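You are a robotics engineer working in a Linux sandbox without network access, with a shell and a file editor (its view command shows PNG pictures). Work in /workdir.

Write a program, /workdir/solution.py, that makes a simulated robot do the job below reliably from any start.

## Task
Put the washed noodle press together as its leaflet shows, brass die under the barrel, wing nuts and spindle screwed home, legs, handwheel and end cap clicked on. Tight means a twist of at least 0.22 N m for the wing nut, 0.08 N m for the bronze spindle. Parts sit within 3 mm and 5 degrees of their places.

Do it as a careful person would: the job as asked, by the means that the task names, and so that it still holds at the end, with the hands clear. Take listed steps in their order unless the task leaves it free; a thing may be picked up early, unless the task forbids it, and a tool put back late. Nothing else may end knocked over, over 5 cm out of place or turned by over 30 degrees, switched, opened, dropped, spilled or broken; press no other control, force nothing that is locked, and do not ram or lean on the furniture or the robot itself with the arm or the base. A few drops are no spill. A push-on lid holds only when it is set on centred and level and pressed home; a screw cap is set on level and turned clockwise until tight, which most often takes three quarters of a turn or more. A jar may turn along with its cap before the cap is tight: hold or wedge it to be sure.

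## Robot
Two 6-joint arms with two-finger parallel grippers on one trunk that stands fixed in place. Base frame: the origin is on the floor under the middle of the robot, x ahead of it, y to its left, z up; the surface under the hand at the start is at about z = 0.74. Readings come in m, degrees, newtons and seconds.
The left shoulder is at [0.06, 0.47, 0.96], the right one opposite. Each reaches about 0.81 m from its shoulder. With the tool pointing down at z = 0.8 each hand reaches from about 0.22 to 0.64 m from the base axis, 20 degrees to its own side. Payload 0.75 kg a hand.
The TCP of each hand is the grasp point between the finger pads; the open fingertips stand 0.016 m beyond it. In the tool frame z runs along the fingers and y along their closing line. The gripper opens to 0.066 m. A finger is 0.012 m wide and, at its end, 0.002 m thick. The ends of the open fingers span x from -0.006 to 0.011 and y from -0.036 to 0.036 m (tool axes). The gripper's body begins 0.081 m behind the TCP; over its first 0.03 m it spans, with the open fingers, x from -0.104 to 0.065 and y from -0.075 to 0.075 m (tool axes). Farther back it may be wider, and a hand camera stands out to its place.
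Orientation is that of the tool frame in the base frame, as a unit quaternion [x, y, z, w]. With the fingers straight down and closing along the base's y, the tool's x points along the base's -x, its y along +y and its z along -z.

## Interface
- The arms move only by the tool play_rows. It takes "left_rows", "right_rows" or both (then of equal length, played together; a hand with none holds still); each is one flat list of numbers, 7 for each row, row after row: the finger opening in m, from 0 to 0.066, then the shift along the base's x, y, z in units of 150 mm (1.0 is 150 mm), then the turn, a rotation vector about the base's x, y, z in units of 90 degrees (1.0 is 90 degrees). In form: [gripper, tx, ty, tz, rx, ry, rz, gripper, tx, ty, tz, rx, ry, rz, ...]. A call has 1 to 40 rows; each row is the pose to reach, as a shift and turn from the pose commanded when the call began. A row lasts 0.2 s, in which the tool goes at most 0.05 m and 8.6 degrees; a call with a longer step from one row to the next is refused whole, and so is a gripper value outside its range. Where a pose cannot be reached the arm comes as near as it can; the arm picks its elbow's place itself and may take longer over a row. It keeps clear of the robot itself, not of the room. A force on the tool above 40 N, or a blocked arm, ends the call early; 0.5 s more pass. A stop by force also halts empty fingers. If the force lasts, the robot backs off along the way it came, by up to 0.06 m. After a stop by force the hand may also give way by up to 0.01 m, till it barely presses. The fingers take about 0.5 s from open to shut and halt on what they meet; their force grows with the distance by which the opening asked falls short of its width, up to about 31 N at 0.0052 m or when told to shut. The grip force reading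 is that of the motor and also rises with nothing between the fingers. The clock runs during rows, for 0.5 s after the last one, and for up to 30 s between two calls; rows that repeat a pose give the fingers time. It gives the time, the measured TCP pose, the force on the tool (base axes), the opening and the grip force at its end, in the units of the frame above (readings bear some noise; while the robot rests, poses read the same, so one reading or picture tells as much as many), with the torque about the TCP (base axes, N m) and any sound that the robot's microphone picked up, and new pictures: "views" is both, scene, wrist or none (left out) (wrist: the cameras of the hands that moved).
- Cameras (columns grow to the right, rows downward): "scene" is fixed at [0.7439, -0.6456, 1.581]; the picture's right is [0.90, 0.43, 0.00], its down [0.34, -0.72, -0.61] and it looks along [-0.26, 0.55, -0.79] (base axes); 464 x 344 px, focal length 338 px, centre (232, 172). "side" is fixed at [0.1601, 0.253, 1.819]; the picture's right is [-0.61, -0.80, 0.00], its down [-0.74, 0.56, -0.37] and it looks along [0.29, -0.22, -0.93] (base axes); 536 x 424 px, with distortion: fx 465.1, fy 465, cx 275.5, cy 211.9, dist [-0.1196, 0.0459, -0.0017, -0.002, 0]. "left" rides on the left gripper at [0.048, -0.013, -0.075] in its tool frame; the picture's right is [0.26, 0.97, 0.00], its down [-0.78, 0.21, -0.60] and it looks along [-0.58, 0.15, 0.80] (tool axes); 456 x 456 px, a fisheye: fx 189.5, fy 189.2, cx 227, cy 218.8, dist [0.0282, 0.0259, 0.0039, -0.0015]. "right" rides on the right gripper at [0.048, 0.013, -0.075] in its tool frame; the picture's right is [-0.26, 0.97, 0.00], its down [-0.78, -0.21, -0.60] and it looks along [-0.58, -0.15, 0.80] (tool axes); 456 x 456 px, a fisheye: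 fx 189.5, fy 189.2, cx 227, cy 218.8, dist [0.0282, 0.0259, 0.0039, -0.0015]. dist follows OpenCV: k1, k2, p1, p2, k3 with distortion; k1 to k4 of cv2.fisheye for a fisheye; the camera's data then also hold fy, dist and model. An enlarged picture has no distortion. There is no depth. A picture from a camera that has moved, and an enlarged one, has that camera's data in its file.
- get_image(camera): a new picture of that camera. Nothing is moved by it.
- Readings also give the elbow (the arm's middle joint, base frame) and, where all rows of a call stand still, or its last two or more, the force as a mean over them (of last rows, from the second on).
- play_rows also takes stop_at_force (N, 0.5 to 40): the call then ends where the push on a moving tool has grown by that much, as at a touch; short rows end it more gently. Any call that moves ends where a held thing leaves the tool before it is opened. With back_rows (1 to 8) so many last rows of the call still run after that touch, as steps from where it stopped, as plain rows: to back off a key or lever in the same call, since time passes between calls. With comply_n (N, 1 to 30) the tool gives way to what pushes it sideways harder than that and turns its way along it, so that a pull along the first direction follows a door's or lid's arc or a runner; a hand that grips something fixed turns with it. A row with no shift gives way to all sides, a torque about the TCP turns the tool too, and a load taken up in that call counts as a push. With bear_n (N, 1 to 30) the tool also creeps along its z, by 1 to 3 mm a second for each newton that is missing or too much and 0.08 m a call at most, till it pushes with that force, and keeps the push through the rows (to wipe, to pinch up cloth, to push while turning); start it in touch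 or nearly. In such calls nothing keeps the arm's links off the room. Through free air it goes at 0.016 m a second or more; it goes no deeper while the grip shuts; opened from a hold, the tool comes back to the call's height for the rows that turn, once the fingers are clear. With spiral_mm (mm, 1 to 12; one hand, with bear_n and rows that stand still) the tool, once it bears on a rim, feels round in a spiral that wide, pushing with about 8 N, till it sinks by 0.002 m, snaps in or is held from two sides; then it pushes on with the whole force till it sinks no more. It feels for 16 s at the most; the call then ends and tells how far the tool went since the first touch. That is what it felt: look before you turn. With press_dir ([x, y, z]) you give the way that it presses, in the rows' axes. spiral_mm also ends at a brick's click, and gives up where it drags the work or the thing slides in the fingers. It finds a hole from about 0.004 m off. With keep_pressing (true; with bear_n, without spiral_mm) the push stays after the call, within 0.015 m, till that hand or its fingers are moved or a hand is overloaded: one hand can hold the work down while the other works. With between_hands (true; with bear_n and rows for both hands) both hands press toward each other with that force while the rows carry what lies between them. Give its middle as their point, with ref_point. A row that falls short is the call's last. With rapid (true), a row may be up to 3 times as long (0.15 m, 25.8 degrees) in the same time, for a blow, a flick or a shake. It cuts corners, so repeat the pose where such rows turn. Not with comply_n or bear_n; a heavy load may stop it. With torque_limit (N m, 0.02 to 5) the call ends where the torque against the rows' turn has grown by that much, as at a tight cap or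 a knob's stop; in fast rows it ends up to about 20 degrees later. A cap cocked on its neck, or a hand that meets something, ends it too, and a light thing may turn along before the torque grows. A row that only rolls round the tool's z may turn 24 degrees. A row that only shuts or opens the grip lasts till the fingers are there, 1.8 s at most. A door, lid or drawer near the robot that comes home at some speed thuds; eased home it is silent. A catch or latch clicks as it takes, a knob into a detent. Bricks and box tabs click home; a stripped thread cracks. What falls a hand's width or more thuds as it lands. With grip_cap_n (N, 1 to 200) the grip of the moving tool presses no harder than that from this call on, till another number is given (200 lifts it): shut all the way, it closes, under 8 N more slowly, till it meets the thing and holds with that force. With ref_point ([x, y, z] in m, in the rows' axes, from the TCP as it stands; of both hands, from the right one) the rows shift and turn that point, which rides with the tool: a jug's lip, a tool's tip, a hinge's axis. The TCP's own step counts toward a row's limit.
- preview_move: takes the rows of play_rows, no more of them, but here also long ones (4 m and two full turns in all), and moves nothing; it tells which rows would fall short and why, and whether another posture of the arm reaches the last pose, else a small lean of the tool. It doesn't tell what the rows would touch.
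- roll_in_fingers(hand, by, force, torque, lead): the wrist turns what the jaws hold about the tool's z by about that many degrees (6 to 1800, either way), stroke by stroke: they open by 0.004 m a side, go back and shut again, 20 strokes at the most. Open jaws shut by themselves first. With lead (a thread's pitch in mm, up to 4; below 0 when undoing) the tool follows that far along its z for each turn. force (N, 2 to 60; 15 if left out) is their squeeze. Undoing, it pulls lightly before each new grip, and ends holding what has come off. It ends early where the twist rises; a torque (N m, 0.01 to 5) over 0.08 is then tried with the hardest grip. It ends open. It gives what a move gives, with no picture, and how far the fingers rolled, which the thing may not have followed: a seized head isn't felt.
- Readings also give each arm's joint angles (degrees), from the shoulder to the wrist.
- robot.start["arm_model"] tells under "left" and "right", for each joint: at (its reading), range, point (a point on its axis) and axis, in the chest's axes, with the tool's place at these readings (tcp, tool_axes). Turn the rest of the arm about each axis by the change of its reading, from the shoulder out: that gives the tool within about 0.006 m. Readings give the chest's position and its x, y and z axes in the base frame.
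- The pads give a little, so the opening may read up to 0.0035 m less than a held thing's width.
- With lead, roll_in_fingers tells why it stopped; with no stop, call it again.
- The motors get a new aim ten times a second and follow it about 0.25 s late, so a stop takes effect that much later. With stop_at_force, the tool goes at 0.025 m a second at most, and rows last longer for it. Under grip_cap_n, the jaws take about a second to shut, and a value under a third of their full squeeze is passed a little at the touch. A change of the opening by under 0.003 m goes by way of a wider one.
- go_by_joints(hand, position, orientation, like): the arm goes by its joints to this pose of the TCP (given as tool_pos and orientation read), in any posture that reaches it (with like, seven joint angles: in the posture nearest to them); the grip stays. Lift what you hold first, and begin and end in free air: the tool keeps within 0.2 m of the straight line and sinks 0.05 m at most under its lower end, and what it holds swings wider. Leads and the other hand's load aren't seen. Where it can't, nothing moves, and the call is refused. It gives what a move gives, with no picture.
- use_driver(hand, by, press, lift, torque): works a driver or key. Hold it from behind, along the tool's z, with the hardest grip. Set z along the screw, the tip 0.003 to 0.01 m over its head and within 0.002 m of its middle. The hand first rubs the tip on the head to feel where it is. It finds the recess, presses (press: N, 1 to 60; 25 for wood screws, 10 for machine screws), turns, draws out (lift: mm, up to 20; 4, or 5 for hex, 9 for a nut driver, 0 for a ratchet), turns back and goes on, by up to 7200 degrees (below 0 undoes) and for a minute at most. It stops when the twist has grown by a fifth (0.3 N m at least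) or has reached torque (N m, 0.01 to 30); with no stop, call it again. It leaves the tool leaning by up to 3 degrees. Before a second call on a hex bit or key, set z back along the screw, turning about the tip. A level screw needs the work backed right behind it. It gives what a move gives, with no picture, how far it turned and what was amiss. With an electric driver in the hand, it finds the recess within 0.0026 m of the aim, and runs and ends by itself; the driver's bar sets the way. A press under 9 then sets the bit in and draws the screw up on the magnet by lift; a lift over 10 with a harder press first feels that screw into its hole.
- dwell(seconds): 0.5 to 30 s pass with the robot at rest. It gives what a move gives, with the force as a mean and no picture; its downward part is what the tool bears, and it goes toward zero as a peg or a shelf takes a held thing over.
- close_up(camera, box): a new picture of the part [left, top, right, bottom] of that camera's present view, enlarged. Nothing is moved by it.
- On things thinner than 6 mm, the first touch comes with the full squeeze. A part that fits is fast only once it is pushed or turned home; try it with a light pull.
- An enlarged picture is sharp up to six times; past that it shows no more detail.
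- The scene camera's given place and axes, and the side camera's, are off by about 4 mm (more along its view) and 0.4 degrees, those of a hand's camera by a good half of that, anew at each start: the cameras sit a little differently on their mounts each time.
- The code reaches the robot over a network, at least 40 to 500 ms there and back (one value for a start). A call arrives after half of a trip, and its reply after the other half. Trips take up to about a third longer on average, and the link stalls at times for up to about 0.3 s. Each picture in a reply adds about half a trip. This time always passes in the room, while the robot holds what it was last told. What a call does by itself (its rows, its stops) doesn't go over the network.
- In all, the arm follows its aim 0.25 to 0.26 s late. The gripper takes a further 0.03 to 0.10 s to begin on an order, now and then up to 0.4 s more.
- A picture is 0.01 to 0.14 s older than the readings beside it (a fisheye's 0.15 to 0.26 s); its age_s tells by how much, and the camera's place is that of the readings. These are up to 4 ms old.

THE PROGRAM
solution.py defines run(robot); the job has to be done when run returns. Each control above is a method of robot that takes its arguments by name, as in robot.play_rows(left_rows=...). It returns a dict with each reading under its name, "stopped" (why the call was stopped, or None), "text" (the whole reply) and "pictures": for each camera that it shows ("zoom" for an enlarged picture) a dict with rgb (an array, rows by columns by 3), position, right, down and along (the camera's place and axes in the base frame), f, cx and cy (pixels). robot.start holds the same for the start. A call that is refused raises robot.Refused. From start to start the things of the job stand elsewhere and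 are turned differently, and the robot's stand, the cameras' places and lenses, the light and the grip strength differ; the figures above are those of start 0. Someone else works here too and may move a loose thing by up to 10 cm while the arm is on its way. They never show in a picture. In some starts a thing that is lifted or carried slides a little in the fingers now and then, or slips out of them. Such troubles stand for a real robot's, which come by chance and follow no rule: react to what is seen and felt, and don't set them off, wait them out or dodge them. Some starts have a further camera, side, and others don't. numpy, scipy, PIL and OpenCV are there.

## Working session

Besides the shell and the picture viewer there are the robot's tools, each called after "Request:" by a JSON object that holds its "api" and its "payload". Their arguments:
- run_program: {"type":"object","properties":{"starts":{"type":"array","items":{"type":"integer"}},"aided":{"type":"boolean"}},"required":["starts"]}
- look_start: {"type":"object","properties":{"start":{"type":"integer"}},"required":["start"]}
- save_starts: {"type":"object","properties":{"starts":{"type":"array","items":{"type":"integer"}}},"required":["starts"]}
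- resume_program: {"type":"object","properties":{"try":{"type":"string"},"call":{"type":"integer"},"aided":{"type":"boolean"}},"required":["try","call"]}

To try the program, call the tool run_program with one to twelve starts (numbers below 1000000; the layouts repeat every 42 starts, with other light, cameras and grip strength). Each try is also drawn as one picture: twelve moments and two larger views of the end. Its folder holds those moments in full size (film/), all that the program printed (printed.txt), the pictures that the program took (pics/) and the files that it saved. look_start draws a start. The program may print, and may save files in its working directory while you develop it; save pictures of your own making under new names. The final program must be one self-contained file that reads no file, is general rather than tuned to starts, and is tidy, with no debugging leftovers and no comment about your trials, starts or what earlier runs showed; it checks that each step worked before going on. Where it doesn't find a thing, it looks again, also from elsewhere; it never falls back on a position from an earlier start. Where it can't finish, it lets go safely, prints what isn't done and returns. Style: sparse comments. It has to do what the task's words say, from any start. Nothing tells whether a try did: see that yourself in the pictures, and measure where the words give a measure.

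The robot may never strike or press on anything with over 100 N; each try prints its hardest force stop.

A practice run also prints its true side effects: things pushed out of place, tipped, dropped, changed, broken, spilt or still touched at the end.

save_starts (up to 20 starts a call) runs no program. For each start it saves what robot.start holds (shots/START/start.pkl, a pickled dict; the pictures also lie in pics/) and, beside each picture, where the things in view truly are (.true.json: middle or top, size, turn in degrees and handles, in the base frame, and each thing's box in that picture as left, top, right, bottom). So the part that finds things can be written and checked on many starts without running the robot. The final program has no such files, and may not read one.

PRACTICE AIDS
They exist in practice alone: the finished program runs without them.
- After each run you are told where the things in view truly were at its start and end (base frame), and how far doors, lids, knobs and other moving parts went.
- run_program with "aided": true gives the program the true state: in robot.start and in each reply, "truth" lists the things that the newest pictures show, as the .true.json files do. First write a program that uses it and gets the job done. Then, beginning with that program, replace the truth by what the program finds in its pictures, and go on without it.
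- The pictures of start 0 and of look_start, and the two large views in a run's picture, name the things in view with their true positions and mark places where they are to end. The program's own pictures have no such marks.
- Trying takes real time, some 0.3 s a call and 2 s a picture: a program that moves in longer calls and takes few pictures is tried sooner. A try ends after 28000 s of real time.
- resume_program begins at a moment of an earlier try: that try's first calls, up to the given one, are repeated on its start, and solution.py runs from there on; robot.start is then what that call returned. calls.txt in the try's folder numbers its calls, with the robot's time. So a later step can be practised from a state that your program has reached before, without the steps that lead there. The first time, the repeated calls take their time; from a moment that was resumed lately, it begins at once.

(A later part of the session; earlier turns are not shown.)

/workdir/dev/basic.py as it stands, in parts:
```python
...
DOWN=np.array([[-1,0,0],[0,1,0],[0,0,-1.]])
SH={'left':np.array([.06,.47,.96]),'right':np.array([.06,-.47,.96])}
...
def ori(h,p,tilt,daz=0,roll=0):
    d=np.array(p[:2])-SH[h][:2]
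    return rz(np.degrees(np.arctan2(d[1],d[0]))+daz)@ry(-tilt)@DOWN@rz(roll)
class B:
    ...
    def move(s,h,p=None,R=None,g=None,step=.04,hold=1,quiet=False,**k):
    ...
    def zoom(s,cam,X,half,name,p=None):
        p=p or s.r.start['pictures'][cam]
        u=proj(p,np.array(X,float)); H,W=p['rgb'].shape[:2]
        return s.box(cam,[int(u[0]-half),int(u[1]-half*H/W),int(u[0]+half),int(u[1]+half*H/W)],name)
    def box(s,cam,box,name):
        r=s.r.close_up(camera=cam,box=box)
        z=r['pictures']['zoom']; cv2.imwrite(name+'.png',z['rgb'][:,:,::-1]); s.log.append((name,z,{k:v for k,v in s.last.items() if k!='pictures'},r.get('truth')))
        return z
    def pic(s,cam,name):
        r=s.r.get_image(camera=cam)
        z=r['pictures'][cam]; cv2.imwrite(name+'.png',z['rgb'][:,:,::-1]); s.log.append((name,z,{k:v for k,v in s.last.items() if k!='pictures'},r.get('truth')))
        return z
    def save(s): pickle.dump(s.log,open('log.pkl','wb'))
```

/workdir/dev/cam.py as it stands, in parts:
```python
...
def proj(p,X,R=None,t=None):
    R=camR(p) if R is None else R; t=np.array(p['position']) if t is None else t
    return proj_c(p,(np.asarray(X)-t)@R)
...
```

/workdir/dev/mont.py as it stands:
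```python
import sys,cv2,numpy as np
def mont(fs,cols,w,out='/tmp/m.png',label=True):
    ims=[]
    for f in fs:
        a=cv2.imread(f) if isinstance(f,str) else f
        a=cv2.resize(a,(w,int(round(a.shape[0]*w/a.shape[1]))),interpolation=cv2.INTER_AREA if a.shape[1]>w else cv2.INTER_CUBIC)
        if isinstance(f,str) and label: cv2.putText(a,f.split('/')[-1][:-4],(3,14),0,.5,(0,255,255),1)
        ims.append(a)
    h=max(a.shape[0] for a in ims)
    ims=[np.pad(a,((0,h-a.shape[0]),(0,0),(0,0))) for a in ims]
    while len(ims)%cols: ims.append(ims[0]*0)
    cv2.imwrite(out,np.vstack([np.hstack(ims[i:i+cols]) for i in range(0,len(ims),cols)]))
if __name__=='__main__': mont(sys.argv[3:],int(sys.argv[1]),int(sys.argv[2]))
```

Request:
{"api": "run_program", "payload": {"starts": [0,1,2,3], "aided": true}}

```text
start 0: the program ran to its end; ended at 42 s after 9 calls; force stops 0; side effects: none; picture: runs/006_start0/film.png
truly, at the start (base frame, m): green press base middle [0.539, -0.014, 0.756], turned 6.0 degrees; white catch dish middle [0.345, 0.292, 0.754], turned -90.0 degrees; press table middle [0.584, 0.266, 0.807], turned -90.0 degrees; brass die middle [0.332, 0.028, 0.749], turned -100.0 degrees; black die middle [0.368, -0.051, 0.749], turned -59.0 degrees; white die middle [0.319, -0.162, 0.749], turned 93.0 degrees; orange seal middle [0.306, 0.111, 0.752], turned -83.0 degrees; steel barrel middle [0.352, 0.195, 0.775], turned -85.0 degrees; cream piston middle [0.468, -0.157, 0.778], turned -93.0 degrees; blue barrel lid middle [0.498, -0.235, 0.748], turned -84.0 degrees; green yoke middle [0.617, -0.209, 0.747], turned -82.0 degrees; steel leg middle [0.385, 0.364, 0.775], turned 67.0 degrees; steel leg middle [0.492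, 0.226, 0.775], turned -46.0 degrees; steel leg middle [0.466, 0.164, 0.775], turned -92.0 degrees; steel leg middle [0.389, 0.05, 0.775], turned 47.0 degrees; wing nut middle [0.332, -0.231, 0.749], turned -157.0 degrees
truly, at the end (base frame, m): green press base middle [0.539, -0.014, 0.756], turned 6.0 degrees; white catch dish middle [0.345, 0.292, 0.754], turned -90.0 degrees; press table middle [0.584, 0.266, 0.807], turned -90.0 degrees; brass die middle [0.332, 0.028, 0.749], turned -100.0 degrees; black die middle [0.368, -0.051, 0.749], turned -59.0 degrees; white die middle [0.319, -0.162, 0.749], turned 93.0 degrees; orange seal middle [0.306, 0.111, 0.752], turned -83.0 degrees; steel barrel middle [0.352, 0.195, 0.775], turned -85.0 degrees; cream piston middle [0.468, -0.157, 0.778], turned -93.0 degrees; blue barrel lid middle [0.498, -0.235, 0.748], turned -84.0 degrees; green yoke middle [0.617, -0.209, 0.747], turned -82.0 degrees; steel leg middle [0.385, 0.364, 0.775], turned 67.0 degrees; steel leg middle [0.492, 0.226, 0.775], turned -46.0 degrees; steel leg middle [0.466, 0.164, 0.775], turned -92.0 degrees; steel leg middle [0.389, 0.05, 0.775], turned 47.0 degrees; wing nut middle [0.332, -0.231, 0.749], turned -157.0 degrees
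-0.014, 0.756], [0.21, 0.17, 0.032], [0.74, 0.772]), ('white catch dish', [0.345, 0.292, 0.754], [0.084, 0.082, 0.029], [0.74, 0.769]), ('press table', [0.584, 0.266, 0.807], [0.19, 0.1, 0.134], [0.74, 0.874]), ('brass die', [0.332, 0.028, 0.749], [0.044, 0.044, 0.018], [0.74, 0.758]), ('black die', [0.368, -0.051, 0.749], [0.044, 0.044, 0.018], [0.74, 0.758]), ('white die', [0.319, -0.162, 0.749], [0.044, 0.044, 0.018], [0.74, 0.758]), ('orange seal', [0.306, 0.111, 0.752], [0.059, 0.059, 0.005], [0.75, 0.755]), ('steel barrel', [0.352, 0.195, 0.775], [0.059, 0.059, 0.07], [0.74, 0.81]), ('cream piston', [0.468, -0.157, 0.778], [0.051, 0.051, 0.076], [0.74, 0.816]), ('blue barrel lid', [0.498, -0.235, 0.748], [0.059, 0.059, 0.016], [0.74, 0.756]), ('green yoke', [0.617, -0.209, 0.747], [0.15, 0.036, 0.014], [0.74, 0.754]), ('steel leg', [0.385, 0.364, 0.775], [0.022, 0.022, 0.071], [0.74, 0.811]), ('steel leg', [0.492, 0.226, 0.775], [0.022, 0.022, 0.071], [0.74, 0.811]), ('steel leg', [0.466, 0.164, 0.775], [0.022, 0.022, 0.071], [0.74, 0.811]), ('steel leg', [0.389, 0.05, 0.775], [0.022, 0.022, 0.071], [0.74, 0.811]), ('wing nut', [0.332, -0.231, 0.749], [0.038, 0.018, 0.019], [0.74, 0.759])]
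[('green press base', [0.539, -0.014, 0.756], [0.21, 0.17, 0.032], [0.74, 0.772]), ('white catch dish', [0.345, 0.292, 0.754], [0.084, 0.082, 0.029], [0.74, 0.769]), ('press table', [0.584, 0.266, 0.807], [0.19, 0.1, 0.134], [0.74, 0.874]), ('brass die', [0.332, 0.028, 0.749], [0.044, 0.044, 0.018], [0.74, 0.758]), ('black die', [0.368, -0.051, 0.749], [0.044, 0.044, 0.018], [0.74, 0.758]), ('white die', [0.319, -0.162, 0.749], [0.044, 0.044, 0.018], [0.74, 0.758]), ('orange seal', [0.306, 0.111, 0.752], [0.059, 0.059, 0.005], [0.75, 0.755]), ('steel barrel', [0.352, 0.195, 0.775], [0.059, 0.059, 0.07], [0.74, 0.81]), ('cream piston', [0.468, -0.157, 0.778], [0.051, 0.051, 0.076], [0.74, 0.816]), ('blue barrel lid', [0.498, -0.235, 0.748], [0.059, 0.059, 0.016], [0.74, 0.756]), ('green yoke', [0.617, -0.209, 0.747], [0.15, 0.036, 0.014], [0.74, 0.754]), ('steel leg', [0.385, 0.364, 0.775], [0.022, 0.022, 0.071], [0.74, 0.811]), ('steel leg', [0.492, 0.226, 0.775], [0.022, 0.022, 0.071], [0.74, 0.811]), ('steel leg', [0.466, 0.164, 0.775], [0.022, 0.022, 0.071], [0.74, 0.811]), ('steel leg', [0.389, 0.05, 0.775], [0.022, 0.022, 0.071], [0.74, 0.811]), ('wing nut', [0.332, -0.231, 0.749], [0.038, 0.018, 0.019], [0.74, 0.759])]
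end 1797874613.9525027 23.5109920501709

start 1: the program ran to its end; ended at 39 s after 9 calls; force stops 0; side effects: none; picture: runs/006_start1/film.png
truly, at the start (base frame, m): green press base middle [0.526, 0.01, 0.756], turned 8.0 degrees; white catch dish middle [0.323, 0.328, 0.754], turned -86.0 degrees; press table middle [0.573, 0.251, 0.807], turned -83.0 degrees; brass die middle [0.37, 0.033, 0.749], turned -96.0 degrees; black die middle [0.305, -0.043, 0.749], turned 42.0 degrees; white die middle [0.369, -0.126, 0.749], turned -85.0 degrees; orange seal middle [0.295, 0.092, 0.752], turned -86.0 degrees; steel barrel middle [0.338, 0.197, 0.775], turned -114.0 degrees; cream piston middle [0.381, -0.252, 0.778], turned 23.0 degrees; blue barrel lid middle [0.471, -0.261, 0.748], turned -76.0 degrees; green yoke middle [0.563, -0.152, 0.747], turned -16.0 degrees; steel leg middle [0.46, 0.316, 0.775], turned -129.0 degrees; steel leg middle [0.414, 0.302, 0.775], turned -99.0 degrees; steel leg middle [0.459, 0.265, 0.775], turned -98.0 degrees; steel leg middle [0.467, 0.181, 0.775], turned 110.0 degrees; wing nut middle [0.333, -0.37, 0.749], turned 151.0 degrees
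truly, at the end (base frame, m): green press base middle [0.526, 0.01, 0.756], turned 8.0 degrees; white catch dish middle [0.323, 0.328, 0.754], turned -86.0 degrees; press table middle [0.573, 0.251, 0.807], turned -83.0 degrees; brass die middle [0.37, 0.033, 0.749], turned -96.0 degrees; black die middle [0.305, -0.043, 0.749], turned 42.0 degrees; white die middle [0.369, -0.126, 0.749], turned -85.0 degrees; orange seal middle [0.295, 0.092, 0.752], turned -86.0 degrees; steel barrel middle [0.338, 0.197, 0.775], turned -114.0 degrees; cream piston middle [0.381, -0.252, 0.778], turned 23.0 degrees; blue barrel lid middle [0.471, -0.261, 0.748], turned -76.0 degrees; green yoke middle [0.563, -0.152, 0.747], turned -16.0 degrees; steel leg middle [0.46, 0.316, 0.775], turned -129.0 degrees; steel leg middle [0.414, 0.302, 0.775], turned -99.0 degrees; steel leg middle [0.459, 0.265, 0.775], turned -98.0 degrees; steel leg middle [0.467, 0.181, 0.775], turned 110.0 degrees; wing nut middle [0.333, -0.37, 0.749], turned 151.0 degrees
0.526, 0.01, 0.756], [0.21, 0.17, 0.032], [0.74, 0.772]), ('white catch dish', [0.323, 0.328, 0.754], [0.084, 0.082, 0.029], [0.74, 0.769]), ('press table', [0.573, 0.251, 0.807], [0.19, 0.1, 0.134], [0.74, 0.874]), ('brass die', [0.37, 0.033, 0.749], [0.044, 0.044, 0.018], [0.74, 0.758]), ('black die', [0.305, -0.043, 0.749], [0.044, 0.044, 0.018], [0.74, 0.758]), ('white die', [0.369, -0.126, 0.749], [0.044, 0.044, 0.018], [0.74, 0.758]), ('orange seal', [0.295, 0.092, 0.752], [0.059, 0.059, 0.005], [0.75, 0.755]), ('steel barrel', [0.338, 0.197, 0.775], [0.059, 0.059, 0.07], [0.74, 0.81]), ('cream piston', [0.381, -0.252, 0.778], [0.051, 0.051, 0.076], [0.74, 0.816]), ('blue barrel lid', [0.471, -0.261, 0.748], [0.059, 0.059, 0.016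], [0.74, 0.756]), ('green yoke', [0.563, -0.152, 0.747], [0.15, 0.036, 0.014], [0.74, 0.754]), ('steel leg', [0.46, 0.316, 0.775], [0.022, 0.022, 0.071], [0.74, 0.811]), ('steel leg', [0.414, 0.302, 0.775], [0.022, 0.022, 0.071], [0.74, 0.811]), ('steel leg', [0.459, 0.265, 0.775], [0.022, 0.022, 0.071], [0.74, 0.811]), ('steel leg', [0.467, 0.181, 0.775], [0.022, 0.022, 0.071], [0.74, 0.811]), ('wing nut', [0.333, -0.37, 0.749], [0.038, 0.018, 0.019], [0.74, 0.759])]
[('green press base', [0.526, 0.01, 0.756], [0.21, 0.17, 0.032], [0.74, 0.772]), ('white catch dish', [0.323, 0.328, 0.754], [0.084, 0.082, 0.029], [0.74, 0.769]), ('press table', [0.573, 0.251, 0.807], [0.19, 0.1, 0.134], [0.74, 0.874]), ('brass die', [0.37, 0.033, 0.749], [0.044, 0.044, 0.018], [0.74, 0.758]), ('black die', [0.305, -0.043, 0.749], [0.044, 0.044, 0.018], [0.74, 0.758]), ('white die', [0.369, -0.126, 0.749], [0.044, 0.044, 0.018], [0.74, 0.758]), ('orange seal', [0.295, 0.092, 0.752], [0.059, 0.059, 0.005], [0.75, 0.755]), ('steel barrel', [0.338, 0.197, 0.775], [0.059, 0.059, 0.07], [0.74, 0.81]), ('cream piston', [0.381, -0.252, 0.778], [0.051, 0.051, 0.076], [0.74, 0.816]), ('blue barrel lid', [0.471, -0.261, 0.748], [0.059, 0.059, 0.016], [0.74, 0.756]), ('green yoke', [0.563, -0.152, 0.747], [0.15, 0.036, 0.014], [0.74, 0.754]), ('steel leg', [0.46, 0.316, 0.775], [0.022, 0.022, 0.071], [0.74, 0.811]), ('steel leg', [0.414, 0.302, 0.775], [0.022, 0.022, 0.071], [0.74, 0.811]), ('steel leg', [0.459, 0.265, 0.775], [0.022, 0.022, 0.071], [0.74, 0.811]), ('steel leg', [0.467, 0.181, 0.775], [0.022, 0.022, 0.071], [0.74, 0.811]), ('wing nut', [0.333, -0.37, 0.749], [0.038, 0.018, 0.019], [0.74, 0.759])]
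end 1797874614.833625 22.257938146591187

start 2: the program ran to its end; ended at 42 s after 9 calls; force stops 0; side effects: none; picture: runs/006_start2/film.png
truly, at the start (base frame, m): green press base middle [0.524, 0.028, 0.756], turned -94.0 degrees; white catch dish middle [0.36, 0.377, 0.754], turned 104.0 degrees; press table middle [0.53, 0.288, 0.807], turned -95.0 degrees; brass die middle [0.303, -0.131, 0.749], turned -155.0 degrees; black die middle [0.343, 0.016, 0.749], turned 101.0 degrees; white die middle [0.326, -0.064, 0.749], turned -1.0 degrees; orange seal middle [0.328, 0.122, 0.752], turned -115.0 degrees; steel barrel middle [0.319, 0.252, 0.775], turned -97.0 degrees; cream piston middle [0.409, -0.165, 0.778], turned 88.0 degrees; blue barrel lid middle [0.518, -0.178, 0.748], turned 174.0 degrees; green yoke middle [0.603, -0.216, 0.747], turned -93.0 degrees; steel leg middle [0.441, 0.376, 0.775], turned 1.0 degrees; steel leg middle [0.44, 0.322, 0.775], turned -90.0 degrees; steel leg middle [0.427, 0.167, 0.775], turned -89.0 degrees; steel leg middle [0.406, 0.22, 0.775], turned 60.0 degrees; wing nut middle [0.669, -0.157, 0.749], turned -91.0 degrees
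truly, at the end (base frame, m): green press base middle [0.524, 0.028, 0.756], turned -94.0 degrees; white catch dish middle [0.36, 0.377, 0.754], turned 104.0 degrees; press table middle [0.53, 0.288, 0.807], turned -95.0 degrees; brass die middle [0.303, -0.131, 0.749], turned -155.0 degrees; black die middle [0.343, 0.016, 0.749], turned 101.0 degrees; white die middle [0.326, -0.064, 0.749], turned -1.0 degrees; orange seal middle [0.328, 0.122, 0.752], turned -115.0 degrees; steel barrel middle [0.319, 0.252, 0.775], turned -97.0 degrees; cream piston middle [0.409, -0.165, 0.778], turned 88.0 degrees; blue barrel lid middle [0.518, -0.178, 0.748], turned 174.0 degrees; green yoke middle [0.603, -0.216, 0.747], turned -93.0 degrees; steel leg middle [0.441, 0.376, 0.775], turned 1.0 degrees; steel leg middle [0.44, 0.322, 0.775], turned -90.0 degrees; steel leg middle [0.427, 0.167, 0.775], turned -89.0 degrees; steel leg middle [0.406, 0.22, 0.775], turned 60.0 degrees; wing nut middle [0.669, -0.157, 0.749], turned -91.0 degrees
.524, 0.028, 0.756], [0.21, 0.17, 0.032], [0.74, 0.772]), ('white catch dish', [0.36, 0.377, 0.754], [0.084, 0.082, 0.029], [0.74, 0.769]), ('press table', [0.53, 0.288, 0.807], [0.19, 0.1, 0.134], [0.74, 0.874]), ('brass die', [0.303, -0.131, 0.749], [0.044, 0.044, 0.018], [0.74, 0.758]), ('black die', [0.343, 0.016, 0.749], [0.044, 0.044, 0.018], [0.74, 0.758]), ('white die', [0.326, -0.064, 0.749], [0.044, 0.044, 0.018], [0.74, 0.758]), ('orange seal', [0.328, 0.122, 0.752], [0.059, 0.059, 0.005], [0.75, 0.755]), ('steel barrel', [0.319, 0.252, 0.775], [0.059, 0.059, 0.07], [0.74, 0.81]), ('cream piston', [0.409, -0.165, 0.778], [0.051, 0.051, 0.076], [0.74, 0.816]), ('blue barrel lid', [0.518, -0.178, 0.748], [0.059, 0.059, 0.016],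 [0.74, 0.756]), ('green yoke', [0.603, -0.216, 0.747], [0.15, 0.036, 0.014], [0.74, 0.754]), ('steel leg', [0.441, 0.376, 0.775], [0.022, 0.022, 0.071], [0.74, 0.811]), ('steel leg', [0.44, 0.322, 0.775], [0.022, 0.022, 0.071], [0.74, 0.811]), ('steel leg', [0.427, 0.167, 0.775], [0.022, 0.022, 0.071], [0.74, 0.811]), ('steel leg', [0.406, 0.22, 0.775], [0.022, 0.022, 0.071], [0.74, 0.811]), ('wing nut', [0.669, -0.157, 0.749], [0.038, 0.018, 0.019], [0.74, 0.759])]
[('green press base', [0.524, 0.028, 0.756], [0.21, 0.17, 0.032], [0.74, 0.772]), ('white catch dish', [0.36, 0.377, 0.754], [0.084, 0.082, 0.029], [0.74, 0.769]), ('press table', [0.53, 0.288, 0.807], [0.19, 0.1, 0.134], [0.74, 0.874]), ('brass die', [0.303, -0.131, 0.749], [0.044, 0.044, 0.018], [0.74, 0.758]), ('black die', [0.343, 0.016, 0.749], [0.044, 0.044, 0.018], [0.74, 0.758]), ('white die', [0.326, -0.064, 0.749], [0.044, 0.044, 0.018], [0.74, 0.758]), ('orange seal', [0.328, 0.122, 0.752], [0.059, 0.059, 0.005], [0.75, 0.755]), ('steel barrel', [0.319, 0.252, 0.775], [0.059, 0.059, 0.07], [0.74, 0.81]), ('cream piston', [0.409, -0.165, 0.778], [0.051, 0.051, 0.076], [0.74, 0.816]), ('blue barrel lid', [0.518, -0.178, 0.748], [0.059, 0.059, 0.016], [0.74, 0.756]), ('green yoke', [0.603, -0.216, 0.747], [0.15, 0.036, 0.014], [0.74, 0.754]), ('steel leg', [0.441, 0.376, 0.775], [0.022, 0.022, 0.071], [0.74, 0.811]), ('steel leg', [0.44, 0.322, 0.775], [0.022, 0.022, 0.071], [0.74, 0.811]), ('steel leg', [0.427, 0.167, 0.775], [0.022, 0.022, 0.071], [0.74, 0.811]), ('steel leg', [0.406, 0.22, 0.775], [0.022, 0.022, 0.071], [0.74, 0.811]), ('wing nut', [0.669, -0.157, 0.749], [0.038, 0.018, 0.019], [0.74, 0.759])]
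end 1797874610.0549135 23.895368337631226

start 3: the program ran to its end; ended at 41 s after 9 calls; force stops 0; side effects: none; picture: runs/006_start3/film.png
truly, at the start (base frame, m): green press base middle [0.509, 0.003, 0.756], turned -88.0 degrees; white catch dish middle [0.332, 0.297, 0.754], turned -105.0 degrees; press table middle [0.565, 0.257, 0.807], turned 97.0 degrees; brass die middle [0.32, 0.035, 0.749], turned -111.0 degrees; black die middle [0.305, -0.087, 0.749], turned -107.0 degrees; white die middle [0.297, -0.171, 0.749], turned -166.0 degrees; orange seal middle [0.325, 0.112, 0.752], turned -90.0 degrees; steel barrel middle [0.362, 0.197, 0.775], turned -81.0 degrees; cream piston middle [0.508, -0.163, 0.778], turned -112.0 degrees; blue barrel lid middle [0.494, -0.255, 0.748], turned 178.0 degrees; green yoke middle [0.602, -0.224, 0.747], turned -87.0 degrees; steel leg middle [0.422, 0.351, 0.775], turned -157.0 degrees; steel leg middle [0.438, 0.251, 0.775], turned 62.0 degrees; steel leg middle [0.476, 0.208, 0.775], turned 92.0 degrees; steel leg middle [0.451, 0.153, 0.775], turned -103.0 degrees; wing nut middle [0.375, -0.241, 0.749], turned 146.0 degrees
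truly, at the end (base frame, m): green press base middle [0.509, 0.003, 0.756], turned -88.0 degrees; white catch dish middle [0.332, 0.297, 0.754], turned -105.0 degrees; press table middle [0.565, 0.257, 0.807], turned 97.0 degrees; brass die middle [0.32, 0.035, 0.749], turned -111.0 degrees; black die middle [0.305, -0.087, 0.749], turned -107.0 degrees; white die middle [0.297, -0.171, 0.749], turned -166.0 degrees; orange seal middle [0.325, 0.112, 0.752], turned -90.0 degrees; steel barrel middle [0.362, 0.197, 0.775], turned -81.0 degrees; cream piston middle [0.508, -0.163, 0.778], turned -112.0 degrees; blue barrel lid middle [0.494, -0.255, 0.748], turned 178.0 degrees; green yoke middle [0.602, -0.224, 0.747], turned -87.0 degrees; steel leg middle [0.422, 0.351, 0.775], turned -157.0 degrees; steel leg middle [0.438, 0.251, 0.775], turned 62.0 degrees; steel leg middle [0.476, 0.208, 0.775], turned 92.0 degrees; steel leg middle [0.451, 0.153, 0.775], turned -103.0 degrees; wing nut middle [0.375, -0.241, 0.749], turned 146.0 degrees
 0.003, 0.756], [0.21, 0.17, 0.032], [0.74, 0.772]), ('white catch dish', [0.332, 0.297, 0.754], [0.084, 0.082, 0.029], [0.74, 0.769]), ('press table', [0.565, 0.257, 0.807], [0.19, 0.1, 0.134], [0.74, 0.874]), ('brass die', [0.32, 0.035, 0.749], [0.044, 0.044, 0.018], [0.74, 0.758]), ('black die', [0.305, -0.087, 0.749], [0.044, 0.044, 0.018], [0.74, 0.758]), ('white die', [0.297, -0.171, 0.749], [0.044, 0.044, 0.018], [0.74, 0.758]), ('orange seal', [0.325, 0.112, 0.752], [0.059, 0.059, 0.005], [0.75, 0.755]), ('steel barrel', [0.362, 0.197, 0.775], [0.059, 0.059, 0.07], [0.74, 0.81]), ('cream piston', [0.508, -0.163, 0.778], [0.051, 0.051, 0.076], [0.74, 0.816]), ('blue barrel lid', [0.494, -0.255, 0.748], [0.059, 0.059, 0.016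], [0.74, 0.756]), ('green yoke', [0.602, -0.224, 0.747], [0.15, 0.036, 0.014], [0.74, 0.754]), ('steel leg', [0.422, 0.351, 0.775], [0.022, 0.022, 0.071], [0.74, 0.811]), ('steel leg', [0.438, 0.251, 0.775], [0.022, 0.022, 0.071], [0.74, 0.811]), ('steel leg', [0.476, 0.208, 0.775], [0.022, 0.022, 0.071], [0.74, 0.811]), ('steel leg', [0.451, 0.153, 0.775], [0.022, 0.022, 0.071], [0.74, 0.811]), ('wing nut', [0.375, -0.241, 0.749], [0.038, 0.018, 0.019], [0.74, 0.759])]
[('green press base', [0.509, 0.003, 0.756], [0.21, 0.17, 0.032], [0.74, 0.772]), ('white catch dish', [0.332, 0.297, 0.754], [0.084, 0.082, 0.029], [0.74, 0.769]), ('press table', [0.565, 0.257, 0.807], [0.19, 0.1, 0.134], [0.74, 0.874]), ('brass die', [0.32, 0.035, 0.749], [0.044, 0.044, 0.018], [0.74, 0.758]), ('black die', [0.305, -0.087, 0.749], [0.044, 0.044, 0.018], [0.74, 0.758]), ('white die', [0.297, -0.171, 0.749], [0.044, 0.044, 0.018], [0.74, 0.758]), ('orange seal', [0.325, 0.112, 0.752], [0.059, 0.059, 0.005], [0.75, 0.755]), ('steel barrel', [0.362, 0.197, 0.775], [0.059, 0.059, 0.07], [0.74, 0.81]), ('cream piston', [0.508, -0.163, 0.778], [0.051, 0.051, 0.076], [0.74, 0.816]), ('blue barrel lid', [0.494, -0.255, 0.748], [0.059, 0.059, 0.016], [0.74, 0.756]), ('green yoke', [0.602, -0.224, 0.747], [0.15, 0.036, 0.014], [0.74, 0.754]), ('steel leg', [0.422, 0.351, 0.775], [0.022, 0.022, 0.071], [0.74, 0.811]), ('steel leg', [0.438, 0.251, 0.775], [0.022, 0.022, 0.071], [0.74, 0.811]), ('steel leg', [0.476, 0.208, 0.775], [0.022, 0.022, 0.071], [0.74, 0.811]), ('steel leg', [0.451, 0.153, 0.775], [0.022, 0.022, 0.071], [0.74, 0.811]), ('wing nut', [0.375, -0.241, 0.749], [0.038, 0.018, 0.019], [0.74, 0.759])]
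end 1797874605.0826833 23.25829315185547
```

```bash
cd /workdir/runs; for i in 0 1 2 3; do head -1 006_start$i/printed.txt; done; sed -n 4,5p 006_start0/printed.txt | cut -c1-600; df -h /workdir /tmp | cat; lscpu | grep -E "Model name|MHz|Flags" | cut -c1-300; python3 -c "
import numpy as np,json
for s in range(20):
    t=json.load(open(f'../shots/{s}/pics/000_scene.true.json'))['things'][0]
    a=np.radians(t['yaw']); R=np.array([[np.cos(a),-np.sin(a)],[np.sin(a),np.cos(a)]])
    f=lambda p:[round(float(np.linalg.norm(t['centre'][:2]+R@p-np.array([.06,y]))),3) for y in(.47,-.47)]
    print(s,t['yaw'],'centre',f([0,.033]),'posts',f([.055,.033]),f([-.055,.033]),'pegs',[min(f([a,b])) for a in(-.08,.08) for b in(0,.066)],[max(f([a,b])[0] for a in(-.08,.08) for b in(0,.066))])
"
```

```text
start 1797874590.4415112 1316 /workdir/runs/006_start0 2
start 1797874592.5756872 1324 /workdir/runs/006_start1 2
start 1797874586.1595457 1308 /workdir/runs/006_start2 2
start 1797874581.8243911 1300 /workdir/runs/006_start3 2
side ['green press base', 'white catch dish', 'press table', 'brass die', 'black die', 'white die', 'orange seal', 'steel barrel', 'cream piston', 'blue barrel lid', 'green yoke', 'steel leg', 'steel leg', 'steel leg', 'steel leg', 'wing nut']
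scene ['green press base', 'white catch dish', 'press table', 'brass die', 'black die', 'white die', 'orange seal', 'steel barrel', 'cream piston', 'blue barrel lid', 'green yoke', 'steel leg', 'steel leg', 'steel leg', 'steel leg', 'wing nut']
Filesystem      Size  Used Avail Use% Mounted on
/dev/vda        252G  1.6G   80G   2% /
/dev/vda        252G  1.6G   80G   2% /
0 6.0 centre [0.656, 0.682] posts [0.693, 0.725] [0.621, 0.641] pegs [0.6, 0.58, 0.726, 0.687] [0.734]
1 8.0 centre [0.629, 0.69] posts [0.665, 0.733] [0.596, 0.649] pegs [0.608, 0.554, 0.706, 0.659] [0.706]
2 -94.0 centre [0.667, 0.702] posts [0.702, 0.661] [0.634, 0.744] pegs [0.593, 0.649, 0.621, 0.668] [0.743]
3 -88.0 centre [0.67, 0.676] posts [0.711, 0.64] [0.632, 0.714] pegs [0.591, 0.641, 0.599, 0.651] [0.751]
4 -92.0 centre [0.642, 0.635] posts [0.683, 0.594] [0.604, 0.677] pegs [0.563, 0.613, 0.553, 0.601] [0.723]
5 -14.0 centre [0.622, 0.724] posts [0.672, 0.751] [0.573, 0.7] pegs [0.568, 0.536, 0.709, 0.683] [0.709]
6 11.0 centre [0.666, 0.653] posts [0.697, 0.7] [0.637, 0.609] pegs [0.569, 0.596, 0.705, 0.687] [0.739]
7 -2.0 centre [0.641, 0.671] posts [0.682, 0.708] [0.601, 0.636] pegs [0.595, 0.56, 0.703, 0.682] [0.723]
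8 9.0 centre [0.626, 0.714] posts [0.663, 0.757] [0.592, 0.672] pegs [0.605, 0.55, 0.704, 0.658] [0.704]
9 -179.0 centre [0.745, 0.631] posts [0.71, 0.587] [0.782, 0.675] pegs [0.715, 0.679, 0.591, 0.547] [0.824]
10 -91.0 centre [0.683, 0.681] posts [0.721, 0.643] [0.647, 0.72] pegs [0.606, 0.658, 0.602, 0.653] [0.762]
11 86.0 centre [0.644, 0.648] posts [0.608, 0.692] [0.682, 0.607] pegs [0.612, 0.566, 0.619, 0.566] [0.723]
12 -96.0 centre [0.67, 0.662] posts [0.706, 0.621] [0.636, 0.705] pegs [0.595, 0.65, 0.58, 0.626] [0.747]
13 -90.0 centre [0.706, 0.624] posts [0.748, 0.589] [0.665, 0.661] pegs [0.624, 0.672, 0.547, 0.601] [0.788]
14 -97.0 centre [0.742, 0.716] posts [0.774, 0.677] [0.712, 0.756] pegs [0.671, 0.729, 0.636, 0.686] [0.815]
15 -94.0 centre [0.57, 0.73] posts [0.603, 0.684] [0.54, 0.776] pegs [0.499, 0.557, 0.595, 0.644] [0.644]
16 -90.0 centre [0.571, 0.77] posts [0.605, 0.728] [0.542, 0.815] pegs [0.501, 0.559, 0.596, 0.646] [0.646]
17 -90.0 centre [0.669, 0.658] posts [0.709, 0.62] [0.631, 0.697] pegs [0.59, 0.64, 0.579, 0.63] [0.75]
18 -5.0 centre [0.612, 0.655] posts [0.654, 0.688] [0.571, 0.624] pegs [0.578, 0.531, 0.679, 0.655] [0.694]
19 19.0 centre [0.561, 0.743] posts [0.593, 0.789] [0.533, 0.698] pegs [0.551, 0.492, 0.634, 0.583] [0.634]bash: lscpu: command not found
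```

```bash
cd /workdir/dev; cat > rect.py <<'EOF'
from cam import *
import pickle
def rect(p,c,yaw,z,hx,hy,res=.00025,grid=True):
    xs=np.arange(-hx,hx,res); ys=np.arange(hy,-hy,-res); X,Y=np.meshgrid(xs,ys); a=np.radians(yaw)
    P=np.stack([c[0]+X*np.cos(a)-Y*np.sin(a),c[1]+X*np.sin(a)+Y*np.cos(a),0*X+z],-1)
    uv=proj(p,P).astype(np.float32)
    im=cv2.remap(p['rgb'][:,:,::-1].copy(),uv[...,0],uv[...,1],cv2.INTER_CUBIC)
    if grid:
        for g in np.arange(-.2,.2,.01):
            u=int(round((g+hx)/res)); v=int(round((hy-g)/res))
            for g2 in np.arange(-.2,.2,.01):
                v2=int(round((hy-g2)/res))
                cv2.circle(im,(u,v2),1,(0,0,255),-1)
            cv2.putText(im,'%d'%round(g*1000),(u-10,12),0,.35,(0,255,255)); cv2.putText(im,'%d'%round(g*1000),(0,v+4),0,.35,(0,255,255))
    return im
if __name__=='__main__':
    L={l[0]:l[1] for l in pickle.load(open('../runs/004_start0/log.pkl','rb'))}
    a=rect(L['base_side'],[.539,-.014],6,.754,.115,.095)
    b=rect(L['table_side'],[.584,.266],-90,.748,.115,.095)
    cv2.imwrite('/tmp/m.png',np.hstack([a,b]))
EOF
python3 rect.py
```

```text
(no output)
```

View /tmp/m.png

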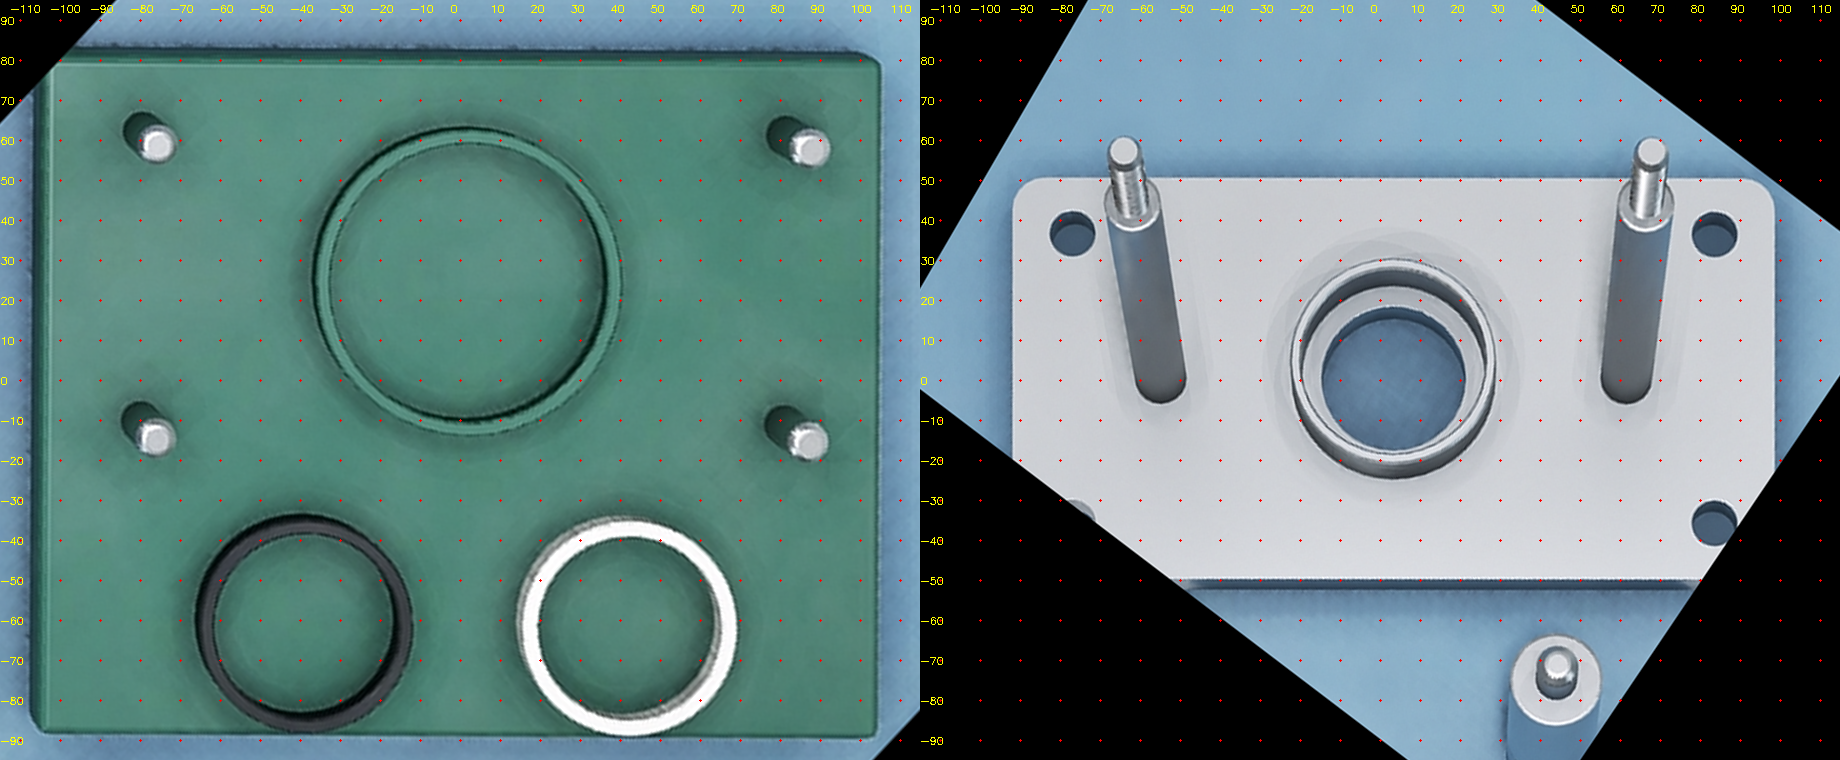

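```bash
cd /workdir; cat >> dev/basic.py <<'EOF'
CAM={'left':np.array([.048,-.013,-.075]),'right':np.array([.048,.013,-.075])}
def wdist(h,p,R): return np.linalg.norm(np.array(p)-.2*R[:,2]-SH[h])
def wzoom(b,h,X,rad,name):
    p=b.r.get_image(camera=h)['pictures'][h]
    X=np.array(X,float); d=np.linalg.norm(X-p['position']); u=proj(p,X); half=190*(rad/d+.07)
    return b.box(h,[int(max(0,u[0]-half)),int(max(0,u[1]-half)),int(min(456,u[0]+half)),int(min(456,u[1]+half))],name)
EOF
cat > solution.py <<'EOF'
import sys; sys.path.insert(0,'/workdir/dev')
from basic import *
def run(robot):
    b=B(robot)
    b.move('right',[.25,-.45,1.05],DOWN,quiet=True)
    p=np.array([.42,.12,1.12])
    for i,(roll,g) in enumerate([(0,.066),(90,.066),(90,0),(180,.066),(90,.066)]):
        R=ori('left',p,80,0,roll); b.move('left',p,R,g,quiet=True)
        b.zoom('side',p-R[:,2]*.075,85,f'g{i}'); b.pic('left',f'gw{i}')
    b.move('left',[.35,.3,1.0],ori('left',[.35,.3],10),quiet=True)
    tour={'left':[('leg',[.389,.05,.775],.045),('seal',[.306,.111,.75],.04),('barrel',[.352,.195,.775],.05),('dish',[.345,.292,.755],.05),('leg2',[.466,.164,.775],.045),('collar',[.584,.266,.76],.05),('post',[.584,.208,.86],.02),('peg',[.456,.043,.76],.02),('ring',[.536,.016,.755],.045)],
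      'right':[('die',[.319,-.162,.75],.03),('nut',[.332,-.231,.75],.025),('spindle',[.33,-.305,.775],.045),('cap',[.40,-.30,.75],.03),('piston',[.468,-.157,.775],.05),('lid',[.498,-.235,.75],.035),('wheel',[.62,-.375,.75],.05),('yoke',[.617,-.209,.75],.08),('ring2',[.505,-.074,.755],.035)]}
    for h,L in tour.items():
        for n,X,rad in L:
            X=np.array(X)
            for k,(tilt,z) in enumerate([(0,.86),(25,.86)]):
                if n in('collar','post'): z=.91
                for tl in range(tilt,60,5):
                    R=ori(h,X,tl); a=R@(-CAM[h]+[.02,0,0]); a/=np.linalg.norm(a)
                    c=X-a*(z+(R@CAM[h])[2]-X[2])/-a[2]; p=c-R@CAM[h]
                    if wdist(h,p,R)<.585 and np.linalg.norm((p-SH[h])[:2])>.2: break
                else: continue
                q=b.cmd[h][0]
                if np.linalg.norm(q-p)>.1 or n in('collar','post','peg'): b.move(h,[*(q+p)[:2]/2,.94],R,quiet=True)
                b.move(h,p,R,quiet=True); wzoom(b,h,X,rad,f'{n}{k}')
        b.move(h,b.cmd[h][0]*[1,1,0]+[0,0,.95],quiet=True)
        b.move(h,[.25,.45 if h=='left' else -.45,1.05],DOWN,quiet=True)
    b.save()
EOF
```

```text
(no output)
```

Request:
{"api": "run_program", "payload": {"starts": [0]}}

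```text
start 0: the program ran to its end; ended at 164 s after 144 calls; force stops 0; side effects: none; picture: runs/007_start0/film.png
truly, at the start (base frame, m): green press base middle [0.539, -0.014, 0.756], turned 6.0 degrees; white catch dish middle [0.345, 0.292, 0.754], turned -90.0 degrees; press table middle [0.584, 0.266, 0.807], turned -90.0 degrees; brass die middle [0.332, 0.028, 0.749], turned -100.0 degrees; black die middle [0.368, -0.051, 0.749], turned -59.0 degrees; white die middle [0.319, -0.162, 0.749], turned 93.0 degrees; orange seal middle [0.306, 0.111, 0.752], turned -83.0 degrees; steel barrel middle [0.352, 0.195, 0.775], turned -85.0 degrees; cream piston middle [0.468, -0.157, 0.778], turned -93.0 degrees; blue barrel lid middle [0.498, -0.235, 0.748], turned -84.0 degrees; green yoke middle [0.617, -0.209, 0.747], turned -82.0 degrees; steel leg middle [0.385, 0.364, 0.775], turned 67.0 degrees; steel leg middle [0.492, 0.226, 0.775], turned -46.0 degrees; steel leg middle [0.466, 0.164, 0.775], turned -92.0 degrees; steel leg middle [0.389, 0.05, 0.775], turned 47.0 degrees; wing nut middle [0.332, -0.231, 0.749], turned -157.0 degrees
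truly, at the end (base frame, m): green press base middle [0.539, -0.014, 0.756], turned 6.0 degrees; white catch dish middle [0.345, 0.292, 0.754], turned -90.0 degrees; press table middle [0.584, 0.266, 0.807], turned -90.0 degrees; brass die middle [0.332, 0.028, 0.749], turned -100.0 degrees; black die middle [0.368, -0.051, 0.749], turned -59.0 degrees; white die middle [0.319, -0.162, 0.749], turned 93.0 degrees; orange seal middle [0.306, 0.111, 0.752], turned -83.0 degrees; steel barrel middle [0.352, 0.195, 0.775], turned -85.0 degrees; cream piston middle [0.468, -0.157, 0.778], turned -93.0 degrees; blue barrel lid middle [0.498, -0.235, 0.748], turned -84.0 degrees; green yoke middle [0.617, -0.209, 0.747], turned -82.0 degrees; steel leg middle [0.385, 0.364, 0.775], turned 67.0 degrees; steel leg middle [0.492, 0.226, 0.775], turned -46.0 degrees; steel leg middle [0.466, 0.164, 0.775], turned -92.0 degrees; steel leg middle [0.389, 0.05, 0.775], turned 47.0 degrees; wing nut middle [0.332, -0.231, 0.749], turned -157.0 degrees
left n 12 t 5.6 at [0.4137 0.1168 1.1024] err [ -6.3  -3.2 -17.6] [3.6 9.8 3.6] [7.2, -11.3, 0.3] 0.0659 None ["left hand out of reach, approached as far as the arm can: row 11 (row 11: the arm can't take that pose from this posture; short by 0.003 m and 2.0 degrees)"]
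left n 12 t 9.8 at [0.4162 0.1167 1.1164] err [-3.8 -3.3 -3.6] [-5.6 10.   1.9] [8.2, -8.8, 0.1] 0.0659 None ['left hand out of reach, approached as far as the arm can: row 11 (row 11: joint 4 at its end (1 is at the shoulder); short by 0.002 m and 4.0 degrees)']
left n 12 t 15.0 at [0.419  0.1188 1.1243] err [-1.  -1.2  4.3] [-64.   61.   15.5] [5.0, -7.0, -0.7] 0.0659 None ['left hand out of reach, approached as far as the arm can: row 1 (row 1: joint 4 at its end (1 is at the shoulder); short by 0.002 m and 8.0 degrees)']
```

```bash
cd /workdir/runs/007_start0; python3 -c "
import cv2,glob,sys
sys.path.insert(0,'/workdir/dev')
from mont import mont
import os
ns='leg seal barrel dish collar post peg ring die nut spindle cap piston lid wheel yoke ring2'.split()
fs=[f'{n}{k}.png' for n in ns for k in (0,1) if os.path.exists(f'{n}{k}.png')]
ims=[]
for f in fs:
    a=cv2.rotate(cv2.imread(f),cv2.ROTATE_180); cv2.putText(a,f[:-4],(3,20),0,.7,(0,255,255),2); ims.append(a)
mont(ims,7,280)
mont(['g0.png','g1.png','g2.png','gw0.png','gw2.png'],3,600,'/tmp/m2.png')
"
```

```text
(no output)
```

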